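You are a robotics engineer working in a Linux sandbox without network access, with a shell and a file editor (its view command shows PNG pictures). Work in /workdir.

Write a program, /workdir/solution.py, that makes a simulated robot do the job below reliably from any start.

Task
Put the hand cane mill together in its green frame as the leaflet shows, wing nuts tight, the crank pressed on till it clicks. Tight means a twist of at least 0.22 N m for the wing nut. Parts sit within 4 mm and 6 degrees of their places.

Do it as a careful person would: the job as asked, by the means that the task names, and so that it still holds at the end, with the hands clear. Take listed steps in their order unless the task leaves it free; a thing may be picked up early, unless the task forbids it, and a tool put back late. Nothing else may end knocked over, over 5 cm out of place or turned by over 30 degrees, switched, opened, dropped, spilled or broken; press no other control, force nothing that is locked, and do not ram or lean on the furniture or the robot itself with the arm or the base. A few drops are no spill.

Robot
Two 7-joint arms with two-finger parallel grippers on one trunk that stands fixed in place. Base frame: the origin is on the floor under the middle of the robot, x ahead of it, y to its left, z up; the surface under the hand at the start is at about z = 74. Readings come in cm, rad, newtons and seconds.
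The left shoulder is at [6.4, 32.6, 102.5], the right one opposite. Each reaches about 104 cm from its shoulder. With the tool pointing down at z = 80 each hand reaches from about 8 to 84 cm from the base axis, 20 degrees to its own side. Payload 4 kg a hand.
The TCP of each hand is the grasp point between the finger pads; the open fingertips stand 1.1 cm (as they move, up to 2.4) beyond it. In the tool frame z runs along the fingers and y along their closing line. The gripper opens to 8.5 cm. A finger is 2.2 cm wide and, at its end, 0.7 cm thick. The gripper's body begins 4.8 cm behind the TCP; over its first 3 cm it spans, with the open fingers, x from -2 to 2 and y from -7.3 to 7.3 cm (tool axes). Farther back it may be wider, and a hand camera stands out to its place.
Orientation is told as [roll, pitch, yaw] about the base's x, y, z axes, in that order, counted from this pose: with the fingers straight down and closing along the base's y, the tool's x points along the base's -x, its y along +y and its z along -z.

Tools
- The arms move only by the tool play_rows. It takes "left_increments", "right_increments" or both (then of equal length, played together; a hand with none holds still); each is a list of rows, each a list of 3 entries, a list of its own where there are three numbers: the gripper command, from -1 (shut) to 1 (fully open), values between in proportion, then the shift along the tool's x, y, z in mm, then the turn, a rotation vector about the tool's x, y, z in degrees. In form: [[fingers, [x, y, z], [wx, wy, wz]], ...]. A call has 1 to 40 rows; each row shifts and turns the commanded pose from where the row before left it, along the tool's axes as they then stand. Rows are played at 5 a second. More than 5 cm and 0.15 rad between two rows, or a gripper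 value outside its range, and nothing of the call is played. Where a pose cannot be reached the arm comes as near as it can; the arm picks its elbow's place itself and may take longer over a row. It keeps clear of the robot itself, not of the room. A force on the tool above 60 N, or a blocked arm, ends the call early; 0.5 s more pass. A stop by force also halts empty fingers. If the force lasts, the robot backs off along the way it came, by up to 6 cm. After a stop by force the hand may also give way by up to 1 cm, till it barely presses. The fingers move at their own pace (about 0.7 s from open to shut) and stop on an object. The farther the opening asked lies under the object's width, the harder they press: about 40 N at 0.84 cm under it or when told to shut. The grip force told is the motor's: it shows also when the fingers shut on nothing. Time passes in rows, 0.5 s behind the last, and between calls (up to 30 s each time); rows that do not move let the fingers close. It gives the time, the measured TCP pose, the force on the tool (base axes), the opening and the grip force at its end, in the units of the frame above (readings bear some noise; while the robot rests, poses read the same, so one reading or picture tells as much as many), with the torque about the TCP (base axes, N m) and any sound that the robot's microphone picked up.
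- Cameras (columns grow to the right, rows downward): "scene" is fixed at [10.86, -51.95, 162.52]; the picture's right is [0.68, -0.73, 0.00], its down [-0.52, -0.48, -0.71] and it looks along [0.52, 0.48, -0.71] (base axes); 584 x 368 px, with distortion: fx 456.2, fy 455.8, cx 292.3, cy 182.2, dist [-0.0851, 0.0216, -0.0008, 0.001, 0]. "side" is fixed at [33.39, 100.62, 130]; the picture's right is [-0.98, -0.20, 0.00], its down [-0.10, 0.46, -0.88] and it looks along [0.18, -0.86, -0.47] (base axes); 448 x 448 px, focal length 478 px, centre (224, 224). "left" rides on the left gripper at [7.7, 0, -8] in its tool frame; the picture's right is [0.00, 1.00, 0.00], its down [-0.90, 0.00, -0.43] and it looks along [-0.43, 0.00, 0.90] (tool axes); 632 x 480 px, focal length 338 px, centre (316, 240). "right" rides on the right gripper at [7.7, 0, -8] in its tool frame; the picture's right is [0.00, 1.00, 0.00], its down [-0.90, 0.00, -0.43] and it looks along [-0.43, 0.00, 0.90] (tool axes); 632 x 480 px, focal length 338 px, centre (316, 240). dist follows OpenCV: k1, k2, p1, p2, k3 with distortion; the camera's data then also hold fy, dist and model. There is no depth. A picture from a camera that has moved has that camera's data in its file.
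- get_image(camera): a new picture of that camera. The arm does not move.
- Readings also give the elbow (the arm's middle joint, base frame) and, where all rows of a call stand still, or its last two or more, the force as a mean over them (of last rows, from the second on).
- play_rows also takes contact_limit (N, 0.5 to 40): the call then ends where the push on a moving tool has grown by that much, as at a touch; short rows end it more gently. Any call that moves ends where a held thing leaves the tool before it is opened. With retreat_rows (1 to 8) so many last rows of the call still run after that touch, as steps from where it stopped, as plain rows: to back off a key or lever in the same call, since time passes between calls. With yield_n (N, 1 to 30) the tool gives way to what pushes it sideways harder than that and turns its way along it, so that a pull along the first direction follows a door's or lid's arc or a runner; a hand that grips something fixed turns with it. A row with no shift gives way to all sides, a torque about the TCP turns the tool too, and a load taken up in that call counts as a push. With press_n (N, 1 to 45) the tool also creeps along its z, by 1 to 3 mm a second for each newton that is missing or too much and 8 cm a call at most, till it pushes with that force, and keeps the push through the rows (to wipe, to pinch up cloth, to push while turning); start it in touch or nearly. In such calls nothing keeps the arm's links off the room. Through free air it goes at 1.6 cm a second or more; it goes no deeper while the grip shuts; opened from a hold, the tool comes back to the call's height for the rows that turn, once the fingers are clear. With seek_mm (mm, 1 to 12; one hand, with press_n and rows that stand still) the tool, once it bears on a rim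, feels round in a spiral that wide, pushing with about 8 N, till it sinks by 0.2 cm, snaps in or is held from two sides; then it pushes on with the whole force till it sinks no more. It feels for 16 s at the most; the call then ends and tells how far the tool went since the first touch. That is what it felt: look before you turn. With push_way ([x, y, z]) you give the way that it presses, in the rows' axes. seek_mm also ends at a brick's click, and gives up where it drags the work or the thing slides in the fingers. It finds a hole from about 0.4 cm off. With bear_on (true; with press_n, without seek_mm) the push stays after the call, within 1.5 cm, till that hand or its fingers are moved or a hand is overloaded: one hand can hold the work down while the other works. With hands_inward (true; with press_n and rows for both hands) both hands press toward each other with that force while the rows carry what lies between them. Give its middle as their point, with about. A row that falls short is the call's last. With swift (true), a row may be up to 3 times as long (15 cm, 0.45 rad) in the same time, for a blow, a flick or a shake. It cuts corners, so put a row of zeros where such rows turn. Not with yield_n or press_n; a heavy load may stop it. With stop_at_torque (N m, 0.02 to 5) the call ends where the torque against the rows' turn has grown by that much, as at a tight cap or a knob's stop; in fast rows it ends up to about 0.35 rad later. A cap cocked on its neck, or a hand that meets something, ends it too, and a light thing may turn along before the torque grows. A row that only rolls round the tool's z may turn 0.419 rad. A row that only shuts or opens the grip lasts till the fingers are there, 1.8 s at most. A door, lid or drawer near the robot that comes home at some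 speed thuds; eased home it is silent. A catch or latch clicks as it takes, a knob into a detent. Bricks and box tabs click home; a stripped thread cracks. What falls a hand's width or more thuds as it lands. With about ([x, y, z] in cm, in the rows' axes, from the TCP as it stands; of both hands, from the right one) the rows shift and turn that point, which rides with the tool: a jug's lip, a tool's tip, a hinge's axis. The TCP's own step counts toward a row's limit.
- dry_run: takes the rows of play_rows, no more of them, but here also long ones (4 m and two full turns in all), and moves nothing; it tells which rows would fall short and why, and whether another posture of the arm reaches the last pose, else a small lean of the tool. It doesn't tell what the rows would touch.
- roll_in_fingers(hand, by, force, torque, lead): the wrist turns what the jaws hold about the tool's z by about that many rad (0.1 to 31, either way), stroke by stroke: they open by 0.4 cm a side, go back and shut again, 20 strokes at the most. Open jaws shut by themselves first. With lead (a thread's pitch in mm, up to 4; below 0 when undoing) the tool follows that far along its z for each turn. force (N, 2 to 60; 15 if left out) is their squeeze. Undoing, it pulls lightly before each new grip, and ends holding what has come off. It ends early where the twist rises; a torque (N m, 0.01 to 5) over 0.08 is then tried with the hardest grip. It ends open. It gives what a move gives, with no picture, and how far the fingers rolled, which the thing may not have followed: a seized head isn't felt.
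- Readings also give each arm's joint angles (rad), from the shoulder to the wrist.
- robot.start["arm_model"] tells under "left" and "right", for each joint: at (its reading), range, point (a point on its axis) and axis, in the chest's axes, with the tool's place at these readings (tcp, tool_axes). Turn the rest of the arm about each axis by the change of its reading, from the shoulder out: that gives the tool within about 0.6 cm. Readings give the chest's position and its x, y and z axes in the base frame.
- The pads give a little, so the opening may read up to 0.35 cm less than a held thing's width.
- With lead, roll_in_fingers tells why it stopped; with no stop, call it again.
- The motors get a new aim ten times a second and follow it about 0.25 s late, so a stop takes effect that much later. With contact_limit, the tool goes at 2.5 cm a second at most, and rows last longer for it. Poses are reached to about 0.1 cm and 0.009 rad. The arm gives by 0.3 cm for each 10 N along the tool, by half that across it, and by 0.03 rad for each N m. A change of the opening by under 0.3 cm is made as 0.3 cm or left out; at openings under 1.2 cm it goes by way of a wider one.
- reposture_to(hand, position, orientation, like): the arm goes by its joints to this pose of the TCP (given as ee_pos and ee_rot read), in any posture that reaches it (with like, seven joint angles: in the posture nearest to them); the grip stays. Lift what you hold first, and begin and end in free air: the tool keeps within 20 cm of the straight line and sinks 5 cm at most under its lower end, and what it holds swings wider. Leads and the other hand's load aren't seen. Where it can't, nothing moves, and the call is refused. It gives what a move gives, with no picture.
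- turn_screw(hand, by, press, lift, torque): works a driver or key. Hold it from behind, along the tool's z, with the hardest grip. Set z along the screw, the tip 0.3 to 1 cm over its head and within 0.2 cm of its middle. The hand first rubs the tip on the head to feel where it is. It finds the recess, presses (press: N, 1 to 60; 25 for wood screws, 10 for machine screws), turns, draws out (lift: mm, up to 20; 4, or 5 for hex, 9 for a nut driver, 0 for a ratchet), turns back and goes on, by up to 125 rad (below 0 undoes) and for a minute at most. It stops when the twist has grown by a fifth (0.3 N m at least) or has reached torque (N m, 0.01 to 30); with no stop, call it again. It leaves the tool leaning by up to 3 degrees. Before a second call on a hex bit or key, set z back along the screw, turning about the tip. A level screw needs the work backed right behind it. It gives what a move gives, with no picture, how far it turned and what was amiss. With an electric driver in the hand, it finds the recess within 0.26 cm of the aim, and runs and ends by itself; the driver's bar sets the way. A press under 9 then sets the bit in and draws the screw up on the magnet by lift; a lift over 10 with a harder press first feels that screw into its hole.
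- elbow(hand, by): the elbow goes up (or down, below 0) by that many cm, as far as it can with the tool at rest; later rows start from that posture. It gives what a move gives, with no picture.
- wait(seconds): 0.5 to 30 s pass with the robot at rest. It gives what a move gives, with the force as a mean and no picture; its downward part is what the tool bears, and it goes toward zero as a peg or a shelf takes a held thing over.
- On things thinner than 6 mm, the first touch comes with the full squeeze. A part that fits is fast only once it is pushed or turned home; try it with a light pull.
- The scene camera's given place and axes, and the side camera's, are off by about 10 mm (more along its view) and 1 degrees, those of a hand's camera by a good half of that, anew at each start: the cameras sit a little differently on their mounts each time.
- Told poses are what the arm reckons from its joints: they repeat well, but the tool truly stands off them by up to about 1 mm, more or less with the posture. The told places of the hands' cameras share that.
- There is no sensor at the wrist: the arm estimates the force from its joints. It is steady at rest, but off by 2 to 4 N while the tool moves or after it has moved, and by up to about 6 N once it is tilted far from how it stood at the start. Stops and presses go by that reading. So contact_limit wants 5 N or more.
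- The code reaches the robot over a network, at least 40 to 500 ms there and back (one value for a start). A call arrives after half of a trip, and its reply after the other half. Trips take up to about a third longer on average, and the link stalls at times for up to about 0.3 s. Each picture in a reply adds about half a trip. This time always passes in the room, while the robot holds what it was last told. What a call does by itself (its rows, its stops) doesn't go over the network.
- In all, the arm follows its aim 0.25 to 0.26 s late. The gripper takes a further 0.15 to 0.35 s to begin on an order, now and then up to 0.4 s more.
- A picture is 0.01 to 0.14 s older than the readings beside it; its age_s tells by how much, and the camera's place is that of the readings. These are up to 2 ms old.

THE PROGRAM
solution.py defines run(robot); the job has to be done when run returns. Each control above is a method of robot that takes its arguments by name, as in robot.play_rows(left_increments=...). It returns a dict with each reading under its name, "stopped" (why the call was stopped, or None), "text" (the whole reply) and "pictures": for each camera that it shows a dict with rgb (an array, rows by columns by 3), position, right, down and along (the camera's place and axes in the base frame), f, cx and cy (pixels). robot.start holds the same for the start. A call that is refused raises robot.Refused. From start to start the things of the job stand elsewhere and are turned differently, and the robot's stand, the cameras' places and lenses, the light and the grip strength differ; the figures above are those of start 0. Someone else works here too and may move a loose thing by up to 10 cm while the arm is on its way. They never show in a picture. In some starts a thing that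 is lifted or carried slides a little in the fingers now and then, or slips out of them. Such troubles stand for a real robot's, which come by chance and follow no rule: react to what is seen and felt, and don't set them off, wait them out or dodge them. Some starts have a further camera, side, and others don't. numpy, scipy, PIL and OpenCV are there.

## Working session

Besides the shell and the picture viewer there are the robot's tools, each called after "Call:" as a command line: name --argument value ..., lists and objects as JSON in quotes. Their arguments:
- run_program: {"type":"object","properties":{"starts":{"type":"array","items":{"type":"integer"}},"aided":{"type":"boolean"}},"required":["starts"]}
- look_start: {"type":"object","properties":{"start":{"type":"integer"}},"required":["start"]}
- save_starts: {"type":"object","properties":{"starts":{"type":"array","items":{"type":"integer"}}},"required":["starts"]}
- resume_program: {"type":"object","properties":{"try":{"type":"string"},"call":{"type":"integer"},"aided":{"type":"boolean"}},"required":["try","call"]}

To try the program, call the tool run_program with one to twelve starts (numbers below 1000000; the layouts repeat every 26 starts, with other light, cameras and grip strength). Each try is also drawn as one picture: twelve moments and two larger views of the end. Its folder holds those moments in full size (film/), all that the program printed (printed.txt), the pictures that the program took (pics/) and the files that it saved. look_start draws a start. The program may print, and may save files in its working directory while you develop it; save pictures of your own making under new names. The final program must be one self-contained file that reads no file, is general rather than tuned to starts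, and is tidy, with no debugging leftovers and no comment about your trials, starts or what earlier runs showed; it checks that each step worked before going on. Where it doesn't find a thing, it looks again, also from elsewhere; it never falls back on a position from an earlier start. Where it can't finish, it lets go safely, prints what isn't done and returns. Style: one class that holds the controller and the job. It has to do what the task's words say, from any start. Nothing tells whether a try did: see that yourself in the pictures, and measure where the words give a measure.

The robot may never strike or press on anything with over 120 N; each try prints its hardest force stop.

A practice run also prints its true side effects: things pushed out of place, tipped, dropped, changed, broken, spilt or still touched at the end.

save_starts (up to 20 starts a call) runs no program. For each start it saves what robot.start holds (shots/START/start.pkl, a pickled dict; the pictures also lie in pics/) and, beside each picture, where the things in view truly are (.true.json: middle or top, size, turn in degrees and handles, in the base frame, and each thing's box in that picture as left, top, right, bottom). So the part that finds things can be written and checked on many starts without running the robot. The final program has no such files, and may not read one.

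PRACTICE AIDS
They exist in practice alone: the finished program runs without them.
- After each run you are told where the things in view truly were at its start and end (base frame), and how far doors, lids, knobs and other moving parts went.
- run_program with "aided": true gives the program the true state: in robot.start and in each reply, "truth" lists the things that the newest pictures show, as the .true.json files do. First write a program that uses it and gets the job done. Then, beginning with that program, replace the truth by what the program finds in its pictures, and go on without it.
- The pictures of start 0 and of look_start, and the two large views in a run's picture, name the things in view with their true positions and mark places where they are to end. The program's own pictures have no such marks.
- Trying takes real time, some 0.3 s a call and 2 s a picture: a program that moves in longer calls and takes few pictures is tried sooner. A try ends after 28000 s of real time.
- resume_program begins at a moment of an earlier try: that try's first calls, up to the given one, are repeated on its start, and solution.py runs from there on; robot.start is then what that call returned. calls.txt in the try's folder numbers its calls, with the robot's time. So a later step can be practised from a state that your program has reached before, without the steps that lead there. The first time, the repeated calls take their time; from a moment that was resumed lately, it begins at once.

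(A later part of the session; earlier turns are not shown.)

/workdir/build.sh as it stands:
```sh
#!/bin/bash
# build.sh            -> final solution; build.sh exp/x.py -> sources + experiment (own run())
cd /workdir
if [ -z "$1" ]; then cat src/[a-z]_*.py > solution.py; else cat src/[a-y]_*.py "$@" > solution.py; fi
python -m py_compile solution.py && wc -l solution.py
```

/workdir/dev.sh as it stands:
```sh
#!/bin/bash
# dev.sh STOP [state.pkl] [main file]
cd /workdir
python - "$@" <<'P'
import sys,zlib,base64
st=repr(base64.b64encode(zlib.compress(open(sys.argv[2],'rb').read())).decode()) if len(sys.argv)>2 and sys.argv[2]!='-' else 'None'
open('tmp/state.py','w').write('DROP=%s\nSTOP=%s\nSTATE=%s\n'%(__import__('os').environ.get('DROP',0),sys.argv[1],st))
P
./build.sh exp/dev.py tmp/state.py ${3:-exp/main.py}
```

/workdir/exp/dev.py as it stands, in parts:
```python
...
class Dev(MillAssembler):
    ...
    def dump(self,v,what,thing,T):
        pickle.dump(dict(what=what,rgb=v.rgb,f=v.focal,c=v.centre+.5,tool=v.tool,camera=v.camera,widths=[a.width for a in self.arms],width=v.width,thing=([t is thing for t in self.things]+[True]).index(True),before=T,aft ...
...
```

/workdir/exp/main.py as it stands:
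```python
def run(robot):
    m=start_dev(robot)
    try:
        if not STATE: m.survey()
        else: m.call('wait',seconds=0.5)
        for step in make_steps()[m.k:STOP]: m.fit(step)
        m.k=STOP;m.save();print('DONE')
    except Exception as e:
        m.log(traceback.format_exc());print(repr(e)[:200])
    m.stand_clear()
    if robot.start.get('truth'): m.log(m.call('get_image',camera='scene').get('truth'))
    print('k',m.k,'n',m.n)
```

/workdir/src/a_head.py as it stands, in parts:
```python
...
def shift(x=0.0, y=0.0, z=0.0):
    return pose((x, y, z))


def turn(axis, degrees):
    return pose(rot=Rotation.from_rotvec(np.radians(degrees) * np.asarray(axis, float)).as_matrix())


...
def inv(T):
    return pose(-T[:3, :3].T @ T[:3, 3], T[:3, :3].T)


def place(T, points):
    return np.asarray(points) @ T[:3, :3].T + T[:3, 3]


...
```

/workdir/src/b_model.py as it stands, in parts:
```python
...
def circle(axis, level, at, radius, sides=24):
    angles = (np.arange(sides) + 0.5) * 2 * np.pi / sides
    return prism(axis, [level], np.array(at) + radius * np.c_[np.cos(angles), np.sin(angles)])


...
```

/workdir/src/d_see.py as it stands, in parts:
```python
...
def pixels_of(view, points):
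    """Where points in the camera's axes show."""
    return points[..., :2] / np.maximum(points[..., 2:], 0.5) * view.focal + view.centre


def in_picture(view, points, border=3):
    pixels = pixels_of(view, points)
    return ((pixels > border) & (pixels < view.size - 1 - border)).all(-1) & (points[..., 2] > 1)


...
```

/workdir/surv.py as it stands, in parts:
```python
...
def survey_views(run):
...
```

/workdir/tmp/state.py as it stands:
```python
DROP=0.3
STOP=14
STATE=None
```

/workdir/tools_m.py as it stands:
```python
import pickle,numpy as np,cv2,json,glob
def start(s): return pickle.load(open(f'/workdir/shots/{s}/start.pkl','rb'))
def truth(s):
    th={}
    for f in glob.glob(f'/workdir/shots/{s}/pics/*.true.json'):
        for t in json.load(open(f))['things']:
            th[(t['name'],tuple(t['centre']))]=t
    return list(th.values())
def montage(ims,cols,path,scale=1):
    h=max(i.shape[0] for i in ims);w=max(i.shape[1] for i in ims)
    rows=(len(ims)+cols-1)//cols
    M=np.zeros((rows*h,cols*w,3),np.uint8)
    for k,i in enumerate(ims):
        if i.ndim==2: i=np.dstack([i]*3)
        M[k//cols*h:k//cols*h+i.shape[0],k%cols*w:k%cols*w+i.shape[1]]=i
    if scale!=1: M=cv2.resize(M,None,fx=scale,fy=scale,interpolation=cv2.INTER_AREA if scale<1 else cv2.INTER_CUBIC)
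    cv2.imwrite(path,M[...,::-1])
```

```bash
cd /workdir && cat fake.py && cat stress.py | head -40
```

```text
"""kinematic stand-in for the robot: tests planning and routes offline"""
from lab import *
from tools_m import start,truth
NAMES={'tall bearing block':'tall block','short bearing block':'short block','mill crank':'crank'}
LAY=pickle.load(open('/workdir/tmp/lay.pkl','rb'));K=make_kinds();STEPS=make_steps()
def true_things(tr,flip=0):
    out=[]
    for t in tr:
        k=K.get(NAMES.get(t['name'],t['name']))
        if not k: continue
        yaw=t['yaw']+{'crank':0,'wing nut':0,'short roller':180,'long roller':180}.get(k.name,90)
        if 'roller' in k.name: yaw=(yaw+90)%180-90+180*flip
        if any(o.kind is k and np.hypot(*(place(o.pose,k.model.middle)[:2]-t['centre'][:2]))<1 for o in out): continue
        out.append(new_thing(k,shift(*t['centre'][:2],74)@turn(Z,yaw)@k.lies[0].pose))
    return out
def new_thing(k,T,fitted=False): return Record(kind=k,pose=T,fitted=fitted,source=None,seats=[],seen=True)
def track(arm,P):
    q=arm.joints;ok=True;P=[T for A,B in zip(P,P[1:]) for T in sweep(A,B,0,3)]
    for a,c in zip(*postures(arm,P)):
        d=np.abs(a-q);d[:,[0,2]]*=min(1,2*abs(q[1]));sing=abs(q[5])<.3
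        e=d.max(1)+0.15*np.where(np.isfinite(c),c,1e3);i=e.argmin()
        if d[i].max()>(1.7 if sing else 1.0) or e[i]>100: ok=False
        q=a[i]
    return q,ok
class Bot:
    class Refused(Exception): pass
    def __init__(s,n): s.start=start(n)
    def dry_run(s,**k):
        (name,rows),=k.items();arm=s.m.arms[name[0]=='r'];P=[arm.at]
        for r in rows: P.append(P[-1]@twist(np.r_[np.array(r[1])/10,np.radians(r[2])]))
        return dict(text='' if track(arm,P)[1] else 'short')
class Fake(MillAssembler):
    leg=None
    def __init__(s,n,flip=0):
        super().__init__(Bot(n));s.robot.m=s;s.kinds=K;yc,yl=LAY[n%26];s.notes=[];s.rows=0;s.level=74.
        s.frame=new_thing(K['frame'],shift(64,yc,74),True)
        s.things=[s.frame,new_thing(K['leaflet'],shift(85.7,yl,74),True)]+true_things(truth(n),flip)
        for a in s.arms: s.reposture(a,moved(leaning(15,-20*a.side,0),(56,-52*a.side,102)));a.parked=True;a.idle_twist=0
    def call(s,name,**k): return {}
    def reposture(s,arm,T): s.set_tool(arm,T);arm.joints=posture_for(arm,T);arm.wound=0
    def play(s,arm,poses,**o):
        s.rows+=len(poses)+3
        if not reaches(arm,poses[-1:]).all(): s.notes.append('UNREACH')
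        q,ok=track(arm,[arm.at]+poses)
        if not ok: s.notes.append('UNWIND')
        if not o and len(poses)>1 and min(s.room_for(arm,T) for T in poses)<-0.05: s.notes.append('HIT%.2f'%min(s.room_for(arm,T) for T in poses))
        s.reposture(arm,poses[-1]);arm.joints=q;arm.width=arm.opening or (s.leg.grasp.width if s.leg else 0);return True
    def look(s,arm): return Record(tool=arm.at)
    def check_place(s,*a): return True
    def check_grip(s,*a): pass
    def drift(s,*a): return np.eye(4)
    def find_again(s,t): t.seen=True
    def screw_down(s,arm,stop): arm.held=None
    def press_on(s,*a): s.notes.append('crank '+de(s.leg.arm.at))
    def sits(s,arm,t,seat): t.pose=seat;return True
    def feel(s,arm,*poses,**o):
        if o.get('pace')==0.12: return False
        return super().feel(arm,*poses,**o)
    def report(s,t): s.notes.append('!'+str(t))
    def plan(s,t,step):
        leg=super().plan(t,step)
        if leg: s.leg=leg
        return leg
    def take(s,t,leg):
        s.notes.append('%s w%.1f c%.1f %s'%(leg.arm.name[0],leg.grasp.width,leg.cost,de(t.pose@leg.grasp.tool)));return super().take(t,leg)
    def plan_rough(s,t,step):
        leg=super().plan_rough(t,step)
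        if leg: s.leg=leg;leg.cost=0;s.notes.append('nudge')
        return leg
    def set_aside(s,arm):
        import stress
        t=arm.held;super().set_aside(arm);M=t.kind.model;up=stress.settle(M,t.pose[2,:3]);L=stress.lie_of(M,up)
        L=max((l.pose@w for l in t.kind.lies for w in t.kind.twins[:2 if t.kind.count==2 else 1]),key=lambda P:P[2,:3]@up) if 'roller' in t.kind.name or t.kind.name=='wing nut' else L
        t.pose=shift(*place(t.pose,M.middle)[:2],s.level)@turn(Z,azimuth(t.pose[:3,0]))@L;t.pose=usual_way_up(t.kind,t.pose);s.notes.append('aside%s'%t.pose[:2,3].round())
    def do(s,k):
        s.notes=[];t=time.process_time();step=STEPS[k]
        try: s.fit(step);ok=True
        except LookupError: ok=False
        n=[x for i,x in enumerate(s.notes) if i==0 or x!=s.notes[i-1]]
        return ok,' | '.join(n[:7])+' %.0fs'%(time.process_time()-t)
    def skip(s,k):
        step=STEPS[k];c=[t for t in s.things if t.kind.name==step.name and not t.fitted]
        if c: c[0].pose=s.frame.pose@step.seats[0];c[0].fitted=True
        else: s.things.append(new_thing(K[step.name],s.frame.pose@step.seats[0],True))
        for a in s.arms: a.held=None;s.reposture(a,moved(leaning(15,-20*a.side,0),(56,-52*a.side,102)));a.parked=True
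if __name__=='__main__':
    for n in map(int,sys.argv[1:]):
        m=Fake(n)
        for k,step in enumerate(STEPS):
            c=[t for t in m.things if t.kind.name==step.name and not t.fitted]
            if not c: print(n,step.name,'missing');m.skip(k);continue
            at={id(t):place(t.pose,t.kind.model.middle)[:2].round() for t in c}
            ok,txt=m.do(k)
            if not ok: m.skip(k)
            if not ok or any(w in txt for w in ('!','UN','HIT','nudge')) or txt.count('|')>(step.name in('wing nut','crank')): print(n,'ok ' if ok else 'FAIL',step.name,[at[id(t)] for t in c if t.fitted],txt,flush=True)
"""random drops and shifts, planned and 'played' on the kinematic stand-in"""
from lab import *
import fake,os
def com(model):
    v=[(ConvexHull(s).volume,s[ConvexHull(s).vertices].mean(0)) for s in model.solids];return sum(a*b for a,b in v)/sum(a for a,b in v)
def settle(model,up):
    P=model.corners[ConvexHull(model.corners).vertices]-com(model);h=lambda U:-(P@U.T).min(0);rng=np.random.default_rng(0)
    for s in np.r_[[.25]*12,np.geomspace(.2,.002,40)]:
        U=unit(np.r_[[up],up+s*rng.normal(size=(40,3))*.5]);up=U[h(U).argmin()]
    return up
def lie_of(model,up): return make_lie(model,turn(Y,-np.degrees(np.arccos(up[2].clip(-1,1))))@turn(Z,-azimuth(up))).pose
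def trial(seed,k=None):
    rng=np.random.default_rng(seed);n=int(rng.integers(26));k=int(rng.integers(14)) if k is None else k
    m=fake.Fake(n,int(rng.integers(2)))
    for j in range(k): m.skip(j)
    step=fake.STEPS[k];c=[t for t in m.things if t.kind.name==step.name and not t.fitted]
    if not c: return
    th=c[0]
    for o in c[1:]: o.fitted=True
    mid=place(th.pose,th.kind.model.middle);drop=rng.random()<.6 or 'roller' in step.name
    up=settle(th.kind.model,unit(rng.normal(size=3))) if drop else th.pose[2,:3]
    if 'roller' in step.name: up=th.kind.lies[1].pose[2,:3]
    if step.name=='wing nut': up=max(((l.pose@w)[2,:3] for l in th.kind.lies for w in th.kind.twins),key=lambda u:u@up)
    if step.name in('juice pan','pulp strainer') and up[2]<-.4: up=Z
    for _ in range(200):
        at=mid[:2]+rng.normal(size=2)*6 if rng.random()<.8 or not drop else rng.uniform((40,-35),(80,35))
        T=shift(*at,74)@turn(Z,rng.uniform(0,360))@lie_of(th.kind.model,up)
        if 30<at[0]<98 and abs(at[1])<60 and m.freedom(th,T,1)>(.1 if drop else .8) and min(distance(o.kind.model,place(inv(o.pose),[place(T,th.kind.model.middle)]))[0] for o in m.others(th))>0: break
    th.pose=usual_way_up(th.kind,T);free=m.freedom(th,T,9);ok,txt=m.do(k)
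    bad=not ok or any(w in txt for w in('!','UN','HIT'))
    print('FAIL' if not ok else 'odd ' if bad else 'fine',seed,'n%d'%n,step.name,'up',up.round(1)+0,'at',at.round(),'yc',m.frame.pose[1,3],'free%.1f'%free,txt[:230],flush=True)
if __name__=='__main__':
    if sys.argv[1]=='lies':
        for kind in fake.K.values():
            if kind.pinches:
                ups=[tuple(settle(kind.model,u).round(1)+0) for u in sphere(120)];import collections
                print(kind.name,[(' '.join('%.1f'%x for x in u),round(c/1.2)) for u,c in collections.Counter(ups).most_common(9)])
    else:
        for seed in range(int(sys.argv[1]),int(sys.argv[2])): trial(seed)
```

```bash
cd /workdir && export OMP_NUM_THREADS=1 && cat lab.py | head -20 && (timeout 500 python fake.py 0 2 5 > tmp/fk0.txt 2>&1 & timeout 500 python stress.py 0 14 > tmp/st0.txt 2>&1; wait) ; cat tmp/fk0.txt | cut -c1-220; cut -c1-200 tmp/st0.txt
```

```text
import pickle,sys,glob,time
exec(compile(''.join(open(f).read() for f in sorted(glob.glob('/workdir/src/[a-y]_*.py'))),'src','exec'))
from tools_m import montage
np.set_printoptions(precision=3,suppress=True,linewidth=170)
def overlay(view,model,T,blockers=(),k=1,im=None,col=None):
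    s=sight_of(view,model,T,blockers,3)
    if im is None: im=cv2.resize(view.rgb,None,fx=k,fy=k,interpolation=cv2.INTER_CUBIC)
    m=misses(s,place(T,s.points),0.9)[1]
    for p,w in zip(s.start,m): cv2.circle(im,tuple(np.round((p+.5)*k-.5).astype(int)),1 if k>1 else 0,col or ((0,255,255) if w>.4 else (255,0,0)),-1)
    return im
def campose(p): return pose(p['position'],Rotation.from_matrix(np.array([p['right'],p['down'],p['along']]).T).as_matrix())
_K=None
def load_dump(f):
    global _K
    _K=_K or make_kinds();d=pickle.load(open(f,'rb'))
    m=MillAssembler.__new__(MillAssembler);m.kinds=_K;m.level=74.
    m.things=[Record(kind=_K[n],pose=T) for n,T in d['things']];m.frame=m.things[0]
    w=d.get('width',min(d['widths']))
    v=make_view(d['rgb'],d['f'],d['c'],tool=d['tool'],camera=d['camera'],fingers=hand_model(round(max(w,0),1)).fingers)
    return m,v,m.things[d['thing']],d
0 ok  feed chute [array([ 88., -21.])] r w5.7 c9.7 lean30@-6 cam-6 | l w5.9 c3.4 lean0@0 cam-150 3s
5 ok  top bridge [array([ 71., -18.])] r w1.0 c3.4 lean15@12 cam12 | HIT-0.16 0s
5 ok  wing nut [array([52., -0.])] nudge | r w2.6 c0.0 lean0@123 cam150 | aside[ 51. -35.] | r w3.4 c13.0 lean1@-14 cam166 | l w0.3 c4.3 lean0@0 cam-90 4s
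fine 0 n22 gear guard up [ 0. -1.  0.] at [ 92. -23.] yc 10.0 free3.4 r w6.2 c6.0 lean46@-23 cam157 1s
fine 1 n12 short block up [-1.  0.  0.] at [ 68. -59.] yc -5.0 free6.1 r w2.1 c6.4 lean45@-76 cam104 2s
fine 2 n21 tall block up [0. 0. 1.] at [ 56. -22.] yc 0.0 free1.5 r w2.1 c4.3 lean15@68 cam68 2s
fine 3 n21 pulp strainer up [0. 0. 1.] at [70. 41.] yc 0.0 free6.0 l w0.1 c3.3 lean0@0 cam-98 1s
fine 4 n18 crank up [0. 0. 1.] at [ 54. -29.] yc 10.0 free9.0 r w2.4 c5.3 lean15@19 cam19 | crank lean21@46 cam94 1s
fine 5 n17 wing nut up [-0.2  1.  -0.2] at [ 69. -14.] yc 0.0 free3.1 r w3.4 c10.5 lean1@-9 cam171 | r w0.3 c3.7 lean0@0 cam-30 2s
fine 6 n11 short block up [0. 1. 0.] at [ 58. -24.] yc 5.0 free3.6 r w3.0 c10.5 lean30@-54 cam126 | r w2.1 c4.6 lean0@0 cam-30 4s
fine 7 n24 gear guard up [0. 0. 1.] at [ 54. -56.] yc 0.0 free8.6 r w6.2 c3.7 lean30@92 cam92 1s
fine 8 n18 tall block up [ 0. -1.  0.] at [69. -2.] yc 10.0 free1.7 r w3.0 c15.6 lean0@-78 cam-8 | r w3.0 c9.9 lean30@120 cam120 | l w2.1 c4.4 lean15@-150 cam-150 12s
fine 9 n10 feed chute up [0. 0. 1.] at [75.  2.] yc 10.0 free1.3 l w0.2 c5.4 lean15@-5 cam-5 1s
fine 10 n20 crank up [0. 0. 1.] at [ 61. -34.] yc 0.0 free9.0 r w2.4 c5.2 lean15@-22 cam158 | crank lean21@46 cam-86 1s
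fine 11 n3 pulp strainer up [0. 0. 1.] at [65. 34.] yc 0.0 free4.7 l w0.1 c3.4 lean0@25 cam115 1s
fine 12 n15 tall block up [0. 1. 0.] at [76. -2.] yc 5.0 free2.3 r w3.0 c11.2 lean45@93 cam93 | l w2.1 c4.2 lean0@0 cam0 5s
fine 13 n23 feed chute up [0. 0. 1.] at [ 91. -22.] yc 10.0 free6.1 r w5.7 c9.4 lean30@13 cam13 | r w5.9 c3.4 lean0@0 cam-30 2s
```

```bash
cd /workdir && DROP=0.3 ./dev.sh 14 -
```

```text
1833 solution.py
```

Call:
run_program --starts '[28,36,39,45,47,51]'

```text
start 28: the program ran to its end; ended at 977 s after 459 calls; force stops 0; side effects: none; picture: runs/035_start28/film.png
truly, at the start (base frame, cm): juice pan middle [72.0, 13.3, 75.6], turned 81.0 degrees; pulp strainer middle [73.7, 28.8, 75.4], turned -69.0 degrees; short roller middle [58.9, 26.8, 77.6], turned -170.0 degrees; long roller middle [51.1, 24.0, 77.6], turned -170.0 degrees; tall bearing block middle [36.5, -17.0, 76.3], turned -152.0 degrees; short bearing block middle [42.5, -45.3, 75.6], turned -50.0 degrees; tall bearing block middle [54.7, -42.1, 76.3], turned -32.0 degrees; short bearing block middle [45.5, -11.0, 75.6], turned 47.0 degrees; gear guard middle [75.1, -16.2, 79.5], turned 103.0 degrees; top bridge middle [38.9, -27.3, 75.3], turned 22.0 degrees; feed chute middle [88.6, -48.6, 75.0], turned -99.0 degrees; wing nut middle [53.1, -8.6, 74.6], turned -103.0 degrees; wing nut middle [59.1, -28.5, 74.6], turned 96.0 degrees; mill crank middle [68.2, -38.8, 75.2], turned 2.0 degrees; roller rest middle [55.0, 25.3, 75.9], turned -80.0 degrees
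truly, at the end (base frame, cm): juice pan middle [62.9, -5.0, 76.6], turned 90.0 degrees; pulp strainer middle [62.8, -5.0, 78.6], turned -90.0 degrees; short roller middle [64.0, -4.2, 82.5], turned 180.0 degrees; long roller middle [64.0, -5.7, 87.1], turned 180.0 degrees; tall bearing block middle [64.0, 0.6, 84.8], turned 90.0 degrees; short bearing block middle [64.0, -10.6, 88.8], turned 90.0 degrees; tall bearing block middle [64.0, -10.6, 84.8], turned -90.0 degrees; short bearing block middle [64.0, 0.7, 88.8], turned -91.0 degrees; gear guard middle [81.5, -2.0, 76.6], turned 161.0 degrees; top bridge middle [38.9, -27.3, 75.3], turned 22.0 degrees; feed chute middle [88.6, -48.6, 75.0], turned -99.0 degrees; wing nut middle [53.1, -8.6, 74.6], turned -103.0 degrees; wing nut middle [59.1, -28.5, 74.6], turned 96.0 degrees; mill crank middle [68.2, -38.8, 75.2], turned 2.0 degrees; roller rest middle [55.0, 25.3, 75.9], turned -80.0 degrees
110 dropped
260 stopped in row 14 (right hand): the held thing left the tool
313 dropped
361 no grip takes the gear guard
385 no grip takes the gear guard
392 no grip takes the gear guard
399 no grip takes the gear guard
406 no grip takes the gear guard
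413 no grip takes the gear guard
420 no grip takes the gear guard
427 no grip takes the gear guard
434 no grip takes the gear guard
441 no grip takes the gear guard
448 no grip takes the gear guard
455 no grip takes the gear guard
LookupError("the gear guard isn't in its place")
k 8 n 459

start 36: the program ran to its end; ended at 1484 s after 870 calls; force stops 0; side effects: none; picture: runs/035_start36/film.png
truly, at the start (base frame, cm): juice pan middle [75.3, 26.8, 75.6], turned 177.0 degrees; pulp strainer middle [74.6, 52.7, 75.4], turned -86.0 degrees; short roller middle [57.4, 35.3, 77.6], turned 169.0 degrees; long roller middle [49.1, 35.5, 77.6], turned 169.0 degrees; tall bearing block middle [76.2, -13.9, 76.3], turned 70.0 degrees; short bearing block middle [73.4, -6.0, 75.6], turned -70.0 degrees; tall bearing block middle [46.1, 7.3, 76.3], turned 58.0 degrees; short bearing block middle [39.0, -17.7, 75.6], turned -26.0 degrees; gear guard middle [72.7, -39.7, 79.5], turned -158.0 degrees; top bridge middle [60.0, -12.3, 75.3], turned -142.0 degrees; feed chute middle [77.4, 7.1, 75.0], turned 98.0 degrees; wing nut middle [58.5, -37.4, 74.6], turned 99.0 degrees; wing nut middle [81.8, -30.4, 74.6], turned -147.0 degrees; mill crank middle [70.7, -27.7, 75.2], turned -4.0 degrees; roller rest middle [53.1, 35.3, 75.9], turned -101.0 degrees
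truly, at the end (base frame, cm): juice pan middle [62.8, 10.0, 76.6], turned -91.0 degrees; pulp strainer middle [62.8, 10.0, 78.6], turned -91.0 degrees; short roller middle [64.0, 10.9, 82.5], turned 180.0 degrees; long roller middle [64.0, 9.6, 87.1], turned -180.0 degrees; tall bearing block middle [64.0, 4.5, 84.8], turned 90.0 degrees; short bearing block middle [64.0, 15.7, 88.8], turned -90.0 degrees; tall bearing block middle [64.0, 15.7, 84.8], turned 90.0 degrees; short bearing block middle [64.0, 4.5, 88.8], turned 90.0 degrees; gear guard middle [64.0, 19.1, 84.7], turned -90.0 degrees; top bridge middle [64.0, 10.0, 91.8], turned 90.0 degrees; feed chute middle [58.3, 10.0, 85.0], turned -90.0 degrees; wing nut middle [62.1, 4.4, 92.3], turned 138.0 degrees; wing nut middle [65.9, 15.6, 92.3], turned 119.0 degrees; mill crank middle [64.0, -1.9, 82.9], turned 2.0 degrees; roller rest middle [53.0, 35.5, 75.9], turned -101.0 degrees
59 dropped
226 dropped
276 dropped
443 dropped
823 dropped
DONE
k 14 n 870

start 39: the program ran to its end; ended at 1639 s after 735 calls; force stops 0; side effects: none; picture: runs/035_start39/film.png
truly, at the start (base frame, cm): juice pan middle [42.6, 17.5, 75.6], turned -169.0 degrees; pulp strainer middle [84.9, 36.4, 75.4], turned 5.0 degrees; short roller middle [65.6, 27.5, 77.6], turned 173.0 degrees; long roller middle [57.3, 27.1, 77.6], turned 173.0 degrees; tall bearing block middle [79.5, -1.9, 76.3], turned 1.0 degrees; short bearing block middle [76.5, -8.4, 75.6], turned 136.0 degrees; tall bearing block middle [59.4, -22.7, 76.3], turned -86.0 degrees; short bearing block middle [44.4, -7.4, 75.6], turned -23.0 degrees; gear guard middle [82.7, -40.7, 79.5], turned 108.0 degrees; top bridge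 middle [42.6, -25.4, 75.3], turned -150.0 degrees; feed chute middle [67.3, -54.8, 75.0], turned 17.0 degrees; wing nut middle [50.6, -9.7, 74.6], turned -151.0 degrees; wing nut middle [66.9, -20.5, 74.6], turned -59.0 degrees; mill crank middle [64.2, -38.2, 75.2], turned 37.0 degrees; roller rest middle [61.4, 27.2, 75.9], turned -97.0 degrees
truly, at the end (base frame, cm): juice pan middle [62.8, -0.1, 76.6], turned 90.0 degrees; pulp strainer middle [62.8, 0.0, 78.6], turned -90.0 degrees; short roller middle [64.0, 0.9, 82.5], turned -180.0 degrees; long roller middle [64.0, -0.7, 87.1], turned 180.0 degrees; tall bearing block middle [64.0, 5.6, 84.8], turned -90.0 degrees; short bearing block middle [64.0, 5.6, 88.8], turned 90.0 degrees; tall bearing block middle [64.0, -5.6, 84.8], turned -90.0 degrees; short bearing block middle [64.0, -5.5, 88.8], turned 90.0 degrees; gear guard middle [82.7, -40.7, 79.5], turned 108.0 degrees; top bridge middle [42.6, -25.4, 75.3], turned -150.0 degrees; feed chute middle [67.3, -54.8, 75.0], turned 17.0 degrees; wing nut middle [50.6, -9.7, 74.6], turned -151.0 degrees; wing nut middle [66.9, -20.5, 74.6], turned -59.0 degrees; mill crank middle [64.2, -38.2, 75.2], turned 37.0 degrees; roller rest middle [61.4, 27.2, 75.9], turned -97.0 degrees
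157 dropped
220 stopped in row 16 (right hand): the held thing left the tool
322 dropped
372 dropped
444 no grip takes the gear guard
466 no grip takes the gear guard
498 no grip takes the gear guard
517 no grip takes the gear guard
549 no grip takes the gear guard
568 no grip takes the gear guard
587 no grip takes the gear guard
606 no grip takes the gear guard
638 no grip takes the gear guard
657 no grip takes the gear guard
689 no grip takes the gear guard
708 no grip takes the gear guard
731 no grip takes the gear guard
LookupError("the gear guard isn't in its place")
k 8 n 735

start 45: the program ran to its end; ended at 1384 s after 820 calls; force stops 0; side effects: none; picture: runs/035_start45/film.png
truly, at the start (base frame, cm): juice pan middle [69.6, 15.6, 75.6], turned -100.0 degrees; pulp strainer middle [86.5, 34.2, 75.4], turned -85.0 degrees; short roller middle [54.4, 29.1, 77.6], turned -163.0 degrees; long roller middle [47.0, 25.3, 77.6], turned -163.0 degrees; tall bearing block middle [46.7, 12.9, 76.3], turned -95.0 degrees; short bearing block middle [42.9, -11.7, 75.6], turned 21.0 degrees; tall bearing block middle [41.1, -23.3, 76.3], turned -96.0 degrees; short bearing block middle [62.5, -27.9, 75.6], turned -61.0 degrees; gear guard middle [51.1, -21.5, 79.5], turned 114.0 degrees; top bridge middle [79.3, -4.5, 75.3], turned -60.0 degrees; feed chute middle [64.5, -19.3, 75.0], turned 175.0 degrees; wing nut middle [47.8, -12.9, 74.6], turned -50.0 degrees; wing nut middle [47.1, 1.0, 74.6], turned -137.0 degrees; mill crank middle [78.3, -37.6, 75.2], turned 7.0 degrees; roller rest middle [50.7, 27.1, 75.9], turned -73.0 degrees
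truly, at the end (base frame, cm): juice pan middle [62.7, 0.1, 76.6], turned -90.0 degrees; pulp strainer middle [62.8, 0.0, 78.6], turned -90.0 degrees; short roller middle [64.0, 0.8, 82.5], turned -180.0 degrees; long roller middle [64.0, -0.4, 87.1], turned 180.0 degrees; tall bearing block middle [64.0, 5.7, 84.8], turned -90.0 degrees; short bearing block middle [64.0, 5.7, 88.8], turned 90.0 degrees; tall bearing block middle [64.0, -5.6, 84.8], turned -90.0 degrees; short bearing block middle [64.0, -5.6, 88.8], turned -90.0 degrees; gear guard middle [64.0, 9.1, 84.7], turned -90.0 degrees; top bridge middle [63.9, 0.0, 91.8], turned -90.0 degrees; feed chute middle [58.2, 0.1, 85.0], turned -90.0 degrees; wing nut middle [62.1, -5.6, 92.3], turned 129.0 degrees; wing nut middle [65.9, 5.6, 92.3], turned 140.0 degrees; mill crank middle [63.6, -11.9, 82.9], turned 180.0 degrees; roller rest middle [50.7, 27.1, 75.9], turned -73.0 degrees
151 dropped
312 dropped
545 dropped
704 dropped
740 the crank doesn't click
760 the crank doesn't click
768 the crank isn't seen in the fingers
776 the crank isn't seen in the fingers
DONE
k 14 n 820

start 47: the program ran to its end; ended at 816 s after 314 calls; force stops 0; side effects: none; picture: runs/035_start47/film.png
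truly, at the start (base frame, cm): juice pan middle [71.0, 18.6, 75.6], turned -93.0 degrees; pulp strainer middle [72.4, 42.1, 75.4], turned 178.0 degrees; short roller middle [51.9, 26.3, 77.6], turned 148.0 degrees; long roller middle [44.2, 29.4, 77.6], turned 148.0 degrees; tall bearing block middle [45.0, -29.3, 76.3], turned 22.0 degrees; short bearing block middle [52.6, -44.6, 75.6], turned -113.0 degrees; tall bearing block middle [52.8, -3.7, 76.3], turned 26.0 degrees; short bearing block middle [42.7, -49.5, 75.6], turned -105.0 degrees; gear guard middle [88.9, -43.9, 79.5], turned 108.0 degrees; top bridge middle [57.6, -16.0, 75.3], turned 143.0 degrees; feed chute middle [72.6, -25.5, 75.0], turned 55.0 degrees; wing nut middle [52.8, 9.0, 74.6], turned 27.0 degrees; wing nut middle [55.2, -29.9, 74.6], turned -33.0 degrees; mill crank middle [68.7, -38.4, 75.2], turned -1.0 degrees; roller rest middle [48.0, 27.8, 75.9], turned -122.0 degrees
truly, at the end (base frame, cm): juice pan middle [62.9, -0.1, 76.6], turned -90.0 degrees; pulp strainer middle [62.7, 0.0, 78.6], turned 90.0 degrees; short roller middle [85.6, 10.8, 76.2], turned -2.0 degrees; long roller middle [43.4, 30.2, 77.6], turned 146.0 degrees; tall bearing block middle [45.0, -29.3, 76.3], turned 22.0 degrees; short bearing block middle [52.6, -44.6, 75.6], turned -113.0 degrees; tall bearing block middle [52.8, -3.7, 76.3], turned 26.0 degrees; short bearing block middle [42.7, -49.5, 75.6], turned -105.0 degrees; gear guard middle [88.9, -43.9, 79.5], turned 108.0 degrees; top bridge middle [57.6, -16.0, 75.3], turned 143.0 degrees; feed chute middle [72.6, -25.5, 75.0], turned 55.0 degrees; wing nut middle [52.8, 9.0, 74.6], turned 27.0 degrees; wing nut middle [55.2, -29.9,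 74.6], turned -33.0 degrees; mill crank middle [68.7, -38.4, 75.2], turned -1.0 degrees; roller rest middle [47.1, 28.4, 75.9], turned -124.0 degrees
110 dropped
185 no grip takes the short roller
195 no grip takes the short roller
205 no grip takes the short roller
215 no grip takes the short roller
225 no grip takes the short roller
250 no grip takes the short roller
260 no grip takes the short roller
270 no grip takes the short roller
280 no grip takes the short roller
290 no grip takes the short roller
300 no grip takes the short roller
310 no grip takes the short roller
LookupError("the short roller isn't in its place")
k 2 n 314

start 51: the program ran to its end; ended at 1500 s after 786 calls; force stops 0; side effects: cm pan was dropped, not set down; cm tall was dropped, not set down; cm tall was dropped, not set down; picture: runs/035_start51/film.png
truly, at the start (base frame, cm): juice pan middle [75.5, 12.5, 75.6], turned 14.0 degrees; pulp strainer middle [77.1, 37.2, 75.4], turned -171.0 degrees; short roller middle [55.2, 25.0, 77.6], turned -152.0 degrees; long roller middle [48.6, 19.9, 77.6], turned -152.0 degrees; tall bearing block middle [55.1, -37.5, 76.3], turned 51.0 degrees; short bearing block middle [42.2, -2.8, 75.6], turned -44.0 degrees; tall bearing block middle [48.0, -1.7, 76.3], turned -48.0 degrees; short bearing block middle [43.4, -13.3, 75.6], turned 170.0 degrees; gear guard middle [78.1, -35.4, 79.5], turned -14.0 degrees; top bridge middle [91.3, -33.3, 75.3], turned 150.0 degrees; feed chute middle [64.7, -19.0, 75.0], turned 20.0 degrees; wing nut middle [57.6, -30.3, 74.6], turned -96.0 degrees; wing nut middle [68.0, -32.3, 74.6], turned 137.0 degrees; mill crank middle [65.8, -43.9, 75.2], turned -7.0 degrees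; roller rest middle [51.9, 22.3, 75.9], turned -62.0 degrees
truly, at the end (base frame, cm): juice pan middle [62.8, -0.1, 76.6], turned 90.0 degrees; pulp strainer middle [62.8, 0.0, 78.6], turned 90.0 degrees; short roller middle [64.0, 0.8, 82.5], turned -180.0 degrees; long roller middle [64.0, -0.5, 87.1], turned 180.0 degrees; tall bearing block middle [64.0, -5.5, 84.8], turned 90.0 degrees; short bearing block middle [64.0, 5.7, 88.8], turned -90.0 degrees; tall bearing block middle [64.0, 5.7, 84.8], turned -90.0 degrees; short bearing block middle [64.0, -5.5, 88.8], turned 90.0 degrees; gear guard middle [64.0, 9.0, 84.7], turned -90.0 degrees; top bridge middle [64.1, 0.0, 91.8], turned -90.0 degrees; feed chute middle [58.3, 0.0, 85.0], turned -90.0 degrees; wing nut middle [65.9, 5.6, 92.3], turned 141.0 degrees; wing nut middle [62.1, -5.6, 92.3], turned 139.0 degrees; mill crank middle [64.0, -12.0, 82.9], turned 179.0 degrees; roller rest middle [52.0, 22.3, 75.9], turned -62.0 degrees
60 dropped
161 dropped
214 dropped
421 dropped
711 dropped
DONE
k 14 n 786
```

```bash
cd /workdir && grep -n "guard" runs/035_start39/log.txt | cut -c1-260 | head -30; grep SURVEY runs/035_start39/log.txt | cut -c1-700
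```

```text
26:43 t79  survey gear guard q0.70 [101.17  72.62  79.55]
36:43 t79 SURVEY [('frame', [62.7, 0.6]), ('leaflet', [94.2, 3.5]), ('long roller', [57.2, 27.2]), ('short roller', [65.6, 27.5]), ('roller rest', [61.3, 27.2]), ('juice pan', [42.6, 17.5]), ('pulp strainer', [84.9, 36.4]), ('gear guard', [101.2, 72.6]), ('top
459:444 t863 PLAN none gear guard
461:444 t863 TROUBLE no grip takes the gear guard ['File "solution.py", line 1663, in fit', 'ile "solution.py", line 1798, in advance', 'ile "solution.py", line 1602, in advance', 'File "solution.py", line 1431, in pluck']
464:445 t867 FIND gear guard
469:457 t891  find gear guard 3 q0.36 [83.7  69.62 77.1 ] [ 1.  0. -0.] []
474:466 t918  find gear guard 3 q0.55 [99.9  73.09 79.55] [0. 0. 1.] []
476:466 t918 PLAN none gear guard
478:466 t918 TROUBLE no grip takes the gear guard ['File "solution.py", line 1663, in fit', 'ile "solution.py", line 1798, in advance', 'ile "solution.py", line 1602, in advance', 'File "solution.py", line 1431, in pluck']
481:467 t929 FIND gear guard
485:476 t942  find gear guard 3 q0.51 [78.6  68.07 76.07] [ 0.01 -1.   -0.02] []
487:476 t942 PLAN gear guard left  w6.2 cost10.5 legs2 lean29@-1 cam-0 -> lean29@-120 cam-120 [40.76 22.78 76.21] cpu0.4
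489:479 t961  place gear guard False q0.09 L1576 [78.6  68.07 76.07] d [0. 0. 0.] [0. 0. 0.]
491:479 t961 FIND gear guard
495:489 t976  find gear guard 3 q0.32 [104.58  64.86  76.07] [-0.   -1.   -0.01] []
500:498 t1006  find gear guard 3 q0.54 [98.98 71.71 79.55] [-0.  0.  1.] []
502:498 t1006 PLAN none gear guard
504:498 t1006 TROUBLE no grip takes the gear guard ['File "solution.py", line 1663, in fit', 'ile "solution.py", line 1798, in advance', 'ile "solution.py", line 1602, in advance', 'File "solution.py", line 1431, in pluck']
507:499 t1017 FIND gear guard
511:508 t1031  find gear guard 3 q0.45 [82.63 71.56 77.08] [ 1. -0. -0.] []
516:517 t1060  find gear guard 3 q0.56 [99.98 73.27 79.55] [0. 0. 1.] []
518:517 t1060 PLAN none gear guard
520:517 t1060 TROUBLE no grip takes the gear guard ['File "solution.py", line 1663, in fit', 'ile "solution.py", line 1798, in advance', 'ile "solution.py", line 1602, in advance', 'File "solution.py", line 1431, in pluck']
523:518 t1071 FIND gear guard
527:527 t1085  find gear guard 3 q0.53 [79.65 68.06 76.07] [ 0.01 -1.   -0.02] []
529:527 t1085 PLAN gear guard left  w6.2 cost10.6 legs2 lean44@-1 cam0 -> lean44@-120 cam-120 [40.76 22.78 76.21] cpu0.5
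531:530 t1104  place gear guard False q0.05 L1744 [79.65 68.06 76.07] d [0. 0. 0.] [0. 0. 0.]
533:530 t1104 FIND gear guard
537:540 t1118  find gear guard 3 q0.37 [107.48  57.89  79.55] [-0. -0.  1.] []
542:549 t1147  find gear guard 3 q0.54 [100.72  74.36  79.55] [0. 0. 1.] []
43 t79 SURVEY [('frame', [62.7, 0.6]), ('leaflet', [94.2, 3.5]), ('long roller', [57.2, 27.2]), ('short roller', [65.6, 27.5]), ('roller rest', [61.3, 27.2]), ('juice pan', [42.6, 17.5]), ('pulp strainer', [84.9, 36.4]), ('gear guard', [101.2, 72.6]), ('top bridge', [42.4, -25.4]), ('feed chute', [67.3, -54.7]), ('crank', [64.2, -38.2]), ('tall block', [59.3, -22.7]), ('tall block', [79.4, -1.9]), ('short block', [44.3, -7.3]), ('short block', [76.3, -8.4]), ('wing nut', [50.6, -9.7]), ('wing nut', [66.8, -20.4])]
```

```bash
cd /workdir && awk '$1>=300 && $1<=386' runs/035_start28/log.txt | grep -v "route\|rows\|drift\|STATE" | cut -c1-220 | head -40; grep SURVEY runs/035_start28/log.txt | cut -c1-700; echo; awk '$1>=105 && $1<=186' runs/035_start47/log.txt | grep -v "route\|rows\|drift\|STATE" | cut -c1-220 | head -40;  grep SURVEY runs/035_start47/log.txt | cut -c1-700
```

```text
301 t504  place gear guard True q0.83 L1075 [ 75.05 -16.18  79.42] d [ 0.1   0.01 -0.02] [-0.1  -0.26  0.91]
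303 t507  place gear guard True q0.87 L1580 [ 75.06 -16.12  79.41] d [-0.05 -0.04 -0.  ] [ 0.14  0.16 -0.51]
309 t514  grip gear guard q0.81 L1523 d [-0.03 -0.01  0.02] [ 0.19 -0.08 -0.09] w 6.29
309 t514 PLAN gear guard right held w6.2 cost6.0 legs1 lean0@-96 cam-77 -> lean0@-5 cam90 [64.01  4.07 79.04] cpu0.3
310 t517 DROPPED gear guard [ 77.08 -15.58  97.32]
311 t518   extra {'heard': 'thud'}
312 t519   wait None
314 t522   wait None
315 t525 FIND gear guard
325 t540  find gear guard 3 q0.41 [81.75 -1.95 76.07] [-0.   -1.   -0.02] []
325 t540  tumbled q0.00 [ 75.75 -15.91  79.54] [0. 0. 1.] cpu19
334 t576  find gear guard 3 q0.00 [ 75.75 -15.91  79.54] [0. 0. 1.] []
334 t576  tumbled q0.00 [ 75.75 -15.91  79.54] [0. 0. 1.] cpu12
343 t603  find gear guard 3 q0.00 [ 75.75 -15.91  79.54] [0. 0. 1.] []
343 t603  tumbled q0.00 [ 75.75 -15.91  79.54] [0. 0. 1.] cpu12
352 t631  find gear guard 2 q0.43 [80.18 -1.04 77.11] [1.   0.01 0.  ] []
352 t631  tumbled q0.42 [82.2  -0.63 80.62] [-0.96 -0.13  0.23] cpu8
361 t654  find gear guard 3 q0.48 [81.35 -1.49 76.06] [ 0.   -1.   -0.01] []
361 t654  tumbled q0.00 [ 75.75 -15.91  79.54] [0. 0. 1.] cpu20
361 t654 PLAN none gear guard
361 t654 ROUGH None cpu0.3
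361 t654 TROUBLE no grip takes the gear guard ['File "solution.py", line 1663, in fit', 'ile "solution.py", line 1798, in advance', 'ile "solution.py", line 1602, in advance', 'File "solution.py", line 1431, in pluck']
362 t679   wait None
362 t679 FIND gear guard
370 t691  find gear guard 2 q0.41 [82.23 -1.02 77.11] [-1. -0.  0.] []
370 t691  tumbled q0.51 [81.58 -1.6  77.66] [ 0.95 -0.29 -0.13] cpu11
370 t691 PLAN none gear guard
370 t691 ROUGH ('left', 4.5, array([ 0.17, -0.62, -0.77]), array([-0.97, -0.26, -0.  ])) cpu0.5
375 t713  place gear guard True q0.58 L1257 [81.02 -1.85 77.11] d [-1.4  -0.17 -0.1 ] [  1.17   7.33 -16.86]
377 t716  place gear guard False q0.14 L994 [81.02 -1.85 77.11] d [0. 0. 0.] [0. 0. 0.]
377 t716 FIND gear guard
385 t730  find gear guard 2 q0.51 [80.78 -1.94 76.06] [ 0.   -1.   -0.02] []
385 t730  tumbled q0.55 [81.5  -1.91 77.7 ] [ 0.46 -0.88  0.06] cpu13
385 t730 PLAN none gear guard
385 t730 ROUGH None cpu0.1
385 t730 TROUBLE no grip takes the gear guard ['File "solution.py", line 1663, in fit', 'ile "solution.py", line 1798, in advance', 'ile "solution.py", line 1602, in advance', 'File "solution.py", line 1431, in pluck']
386 t748   wait None
386 t748 FIND gear guard
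43 t74 SURVEY [('frame', [62.8, -4.3]), ('leaflet', [93.3, -12.0]), ('long roller', [51.1, 24.1]), ('short roller', [59.0, 26.9]), ('roller rest', [55.0, 25.3]), ('juice pan', [72.1, 13.3]), ('pulp strainer', [73.7, 28.9]), ('gear guard', [75.1, -16.1]), ('top bridge', [39.0, -27.4]), ('feed chute', [88.7, -48.5]), ('crank', [68.2, -38.7]), ('tall block', [36.5, -17.0]), ('tall block', [54.8, -42.1]), ('short block', [45.5, -11.0]), ('short block', [42.6, -45.3]), ('wing nut', [53.2, -8.6]), ('wing nut', [59.2, -28.5])]

106 t223  grip short roller q0.59 L1630 d [-0.02  0.04 -0.  ] [0.01 0.07 0.2 ] w 4.37
106 t223 PLAN short roller left held w4.4 cost3.4 legs1 lean0@-178 cam58 -> lean0@141 cam90 [64.04  0.06 82.46] cpu0.1
107 t226 DROPPED short roller [52.85 22.81 95.44]
109 t229   wait None
111 t232   wait None
112 t235 FIND short roller
122 t251  find short roller 3 q0.00 [53.24 23.53 77.58] [0. 0. 1.] []
122 t251  tumbled q0.00 [53.24 23.53 77.58] [0. 0. 1.] cpu15
131 t282  find short roller 3 q0.00 [53.24 23.53 77.58] [0. 0. 1.] []
131 t282  tumbled q0.00 [53.24 23.53 77.58] [0. 0. 1.] cpu12
140 t311  find short roller 3 q0.00 [53.24 23.53 77.58] [0. 0. 1.] []
140 t311  tumbled q0.00 [53.24 23.53 77.58] [0. 0. 1.] cpu19
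149 t347  find short roller 3 q0.00 [53.24 23.53 77.58] [0. 0. 1.] []
149 t347  tumbled q0.00 [53.24 23.53 77.58] [0. 0. 1.] cpu20
158 t383  find short roller 3 q0.31 [87.1  70.49 76.41] [0.   0.04 1.  ] []
158 t383  tumbled q0.40 [79.77 69.17 81.78] [ 0.02 -0.89  0.46] cpu8
167 t408  find short roller 3 q0.00 [53.24 23.53 77.58] [0. 0. 1.] []
167 t408  tumbled q0.00 [53.24 23.53 77.58] [0. 0. 1.] cpu13
176 t437  find short roller 3 q0.00 [53.24 23.53 77.58] [0. 0. 1.] []
176 t437  tumbled q0.00 [53.24 23.53 77.58] [0. 0. 1.] cpu11
185 t464  find short roller 3 q0.57 [85.53 10.79 76.32] [-0.    0.03  1.  ] []
185 t464  tumbled q0.00 [53.24 23.53 77.58] [0. 0. 1.] cpu9
185 t464 PLAN none short roller
185 t464 ROUGH None cpu0.6
185 t464 TROUBLE no grip takes the short roller ['File "solution.py", line 1663, in fit', 'ile "solution.py", line 1798, in advance', 'ile "solution.py", line 1602, in advance', 'File "solution.py", line 1431, in pluck']
186 t477   wait None
186 t477 FIND short roller
43 t82 SURVEY [('frame', [62.8, 0.6]), ('leaflet', [95.2, 1.4]), ('long roller', [44.3, 29.5]), ('short roller', [52.0, 26.3]), ('roller rest', [48.0, 27.8]), ('juice pan', [71.1, 18.7]), ('pulp strainer', [72.4, 42.1]), ('gear guard', [89.0, -43.8]), ('top bridge', [57.6, -15.9]), ('feed chute', [72.7, -25.4]), ('crank', [68.8, -38.3]), ('tall block', [52.9, -3.6]), ('tall block', [45.1, -29.2]), ('short block', [52.6, -44.5]), ('short block', [42.8, -49.5]), ('wing nut', [52.8, 9.0]), ('wing nut', [55.2, -29.8])]
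```

```bash
cd /workdir && ls runs/035_start39 | head -30; ls runs/035_start39/pics | head -20; cat surv.py; grep survey runs/035_start39/log.txt | cut -c1-100
```

```text
calls.txt
film
film.png
log.txt
o0049.jpg
o0051.jpg
o0056.jpg
o0059.jpg
o0061.jpg
o0063.jpg
o0065.jpg
o0067.jpg
o0070.jpg
o0073.jpg
o0075.jpg
o0078.jpg
o0081.jpg
o0083.jpg
o0088.jpg
o0091.jpg
o0098.jpg
o0100.jpg
o0105.jpg
o0108.jpg
o0111.jpg
o0113.jpg
o0116.jpg
o0120.jpg
o0122.jpg
o0128.jpg
000_left.json
000_left.png
000_right.json
000_right.png
000_scene.json
000_scene.png
000_side.json
000_side.png
005_left.json
005_left.png
008_left.json
008_left.png
012_left.json
012_left.png
015_left.json
015_left.png
019_left.json
019_left.png
022_left.json
022_left.png
from lab import *
import json,re
from tools_m import start,truth
def survey_views(run):
    s=int(re.search(r'start(\d+)',run).group(1));st=start(s%26)
    m=MillAssembler(Record(start=st,Refused=ValueError))
    fs=sorted(glob.glob(run+'/pics/*.json'),key=lambda f:int(f.split('/')[-1].split('_')[0]));fs=[f for f in fs if '/000_' not in f and 'true' not in f][:14]
    m.frame=Record(kind=m.kinds['frame'],pose=shift(x=100),fitted=True,seats=[]);views=[];places=[]
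    for arm,own in zip(m.arms,(fs[:7],fs[7:])):
        vs=[]
        for f in own:
            p=json.load(open(f));assert arm.name in f
            T=campose(p)@inv(MOUNT)
            vs.append(make_view(cv2.imread(f[:-4]+'png')[...,::-1].copy(),p['f'],(p['cx'],p['cy']),tool=T,camera=T@MOUNT,fingers=hand_model(8.5).fingers))
        if not places:
            m.frame.pose=m.best_match(m.frame,vs[2:4],square((65,0),22),m.frame.kind.lies).pose;m.things=[m.frame]
        m.calibrate(arm,vs);views+=vs;places.append(m.frame.pose)
    m.frame.pose=between(*places,.5);m.level=m.frame.pose[2,3]
    return m,views,truth(s%26)
12 t27  survey frame q0.82 [62.81  0.78 83.02]
43 t79  survey leaflet q0.85 [94.22  3.51 87.61]
43 t79  survey long roller q0.68 [57.24 27.18 77.64]
43 t79  survey short roller q0.66 [65.56 27.47 77.63]
43 t79  survey roller rest q0.79 [61.33 27.18 75.95]
43 t79  survey juice pan q0.79 [42.57 17.53 75.5 ]
43 t79  survey pulp strainer q0.79 [84.94 36.37 75.37]
43 t79  survey gear guard q0.70 [101.17  72.62  79.55]
43 t79  survey top bridge q0.89 [ 42.45 -25.36  75.17]
43 t79  survey feed chute q0.77 [ 67.34 -54.67  75.05]
43 t79  survey crank q0.79 [ 64.22 -38.16  75.13]
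43 t79  survey tall block q0.70 [ 59.27 -22.72  76.32]
43 t79  survey tall block q0.66 [79.35 -1.92 76.39]
43 t79  survey short block q0.70 [44.31 -7.33 75.62]
43 t79  survey short block q0.66 [76.34 -8.4  75.67]
43 t79  survey wing nut q0.68 [50.56 -9.7  74.64]
43 t79  survey wing nut q0.56 [ 66.77 -20.39  74.62]
```

```bash
cd /workdir && cat > tmp/g1.py <<'E'
from surv import *
m,views,tr=survey_views('runs/035_start39')
pickle.dump((m.frame.pose,[(v.rgb,v.focal,v.centre,v.tool,v.camera) for v in views]),open('tmp/g39.pkl','wb'))
K=m.kinds;k=K['gear guard']
ims=[]
for v in views:
    im=v.rgb.copy()
    for T in (shift(101.17,72.62,m.level)@k.lies[0].pose,shift(82.7,-40.7,m.level)@turn(Z,198)@k.lies[0].pose):
        p=place(inv(v.camera),place(T,k.model.middle))
        if in_picture(v,p,-30): cv2.circle(im,tuple(pixels_of(v,p).astype(int)),40,(255,0,0),2)
    ims.append(cv2.resize(im,None,fx=.6,fy=.6))
ims+= [ims[0]*0]*2
cv2.imwrite('tmp/a.jpg',np.vstack([np.hstack(ims[i*4:i*4+4]) for i in range(4)])[...,::-1])
E
python -c "exec(open('tmp/g1.py').read())"
```

```text
(no output)
```

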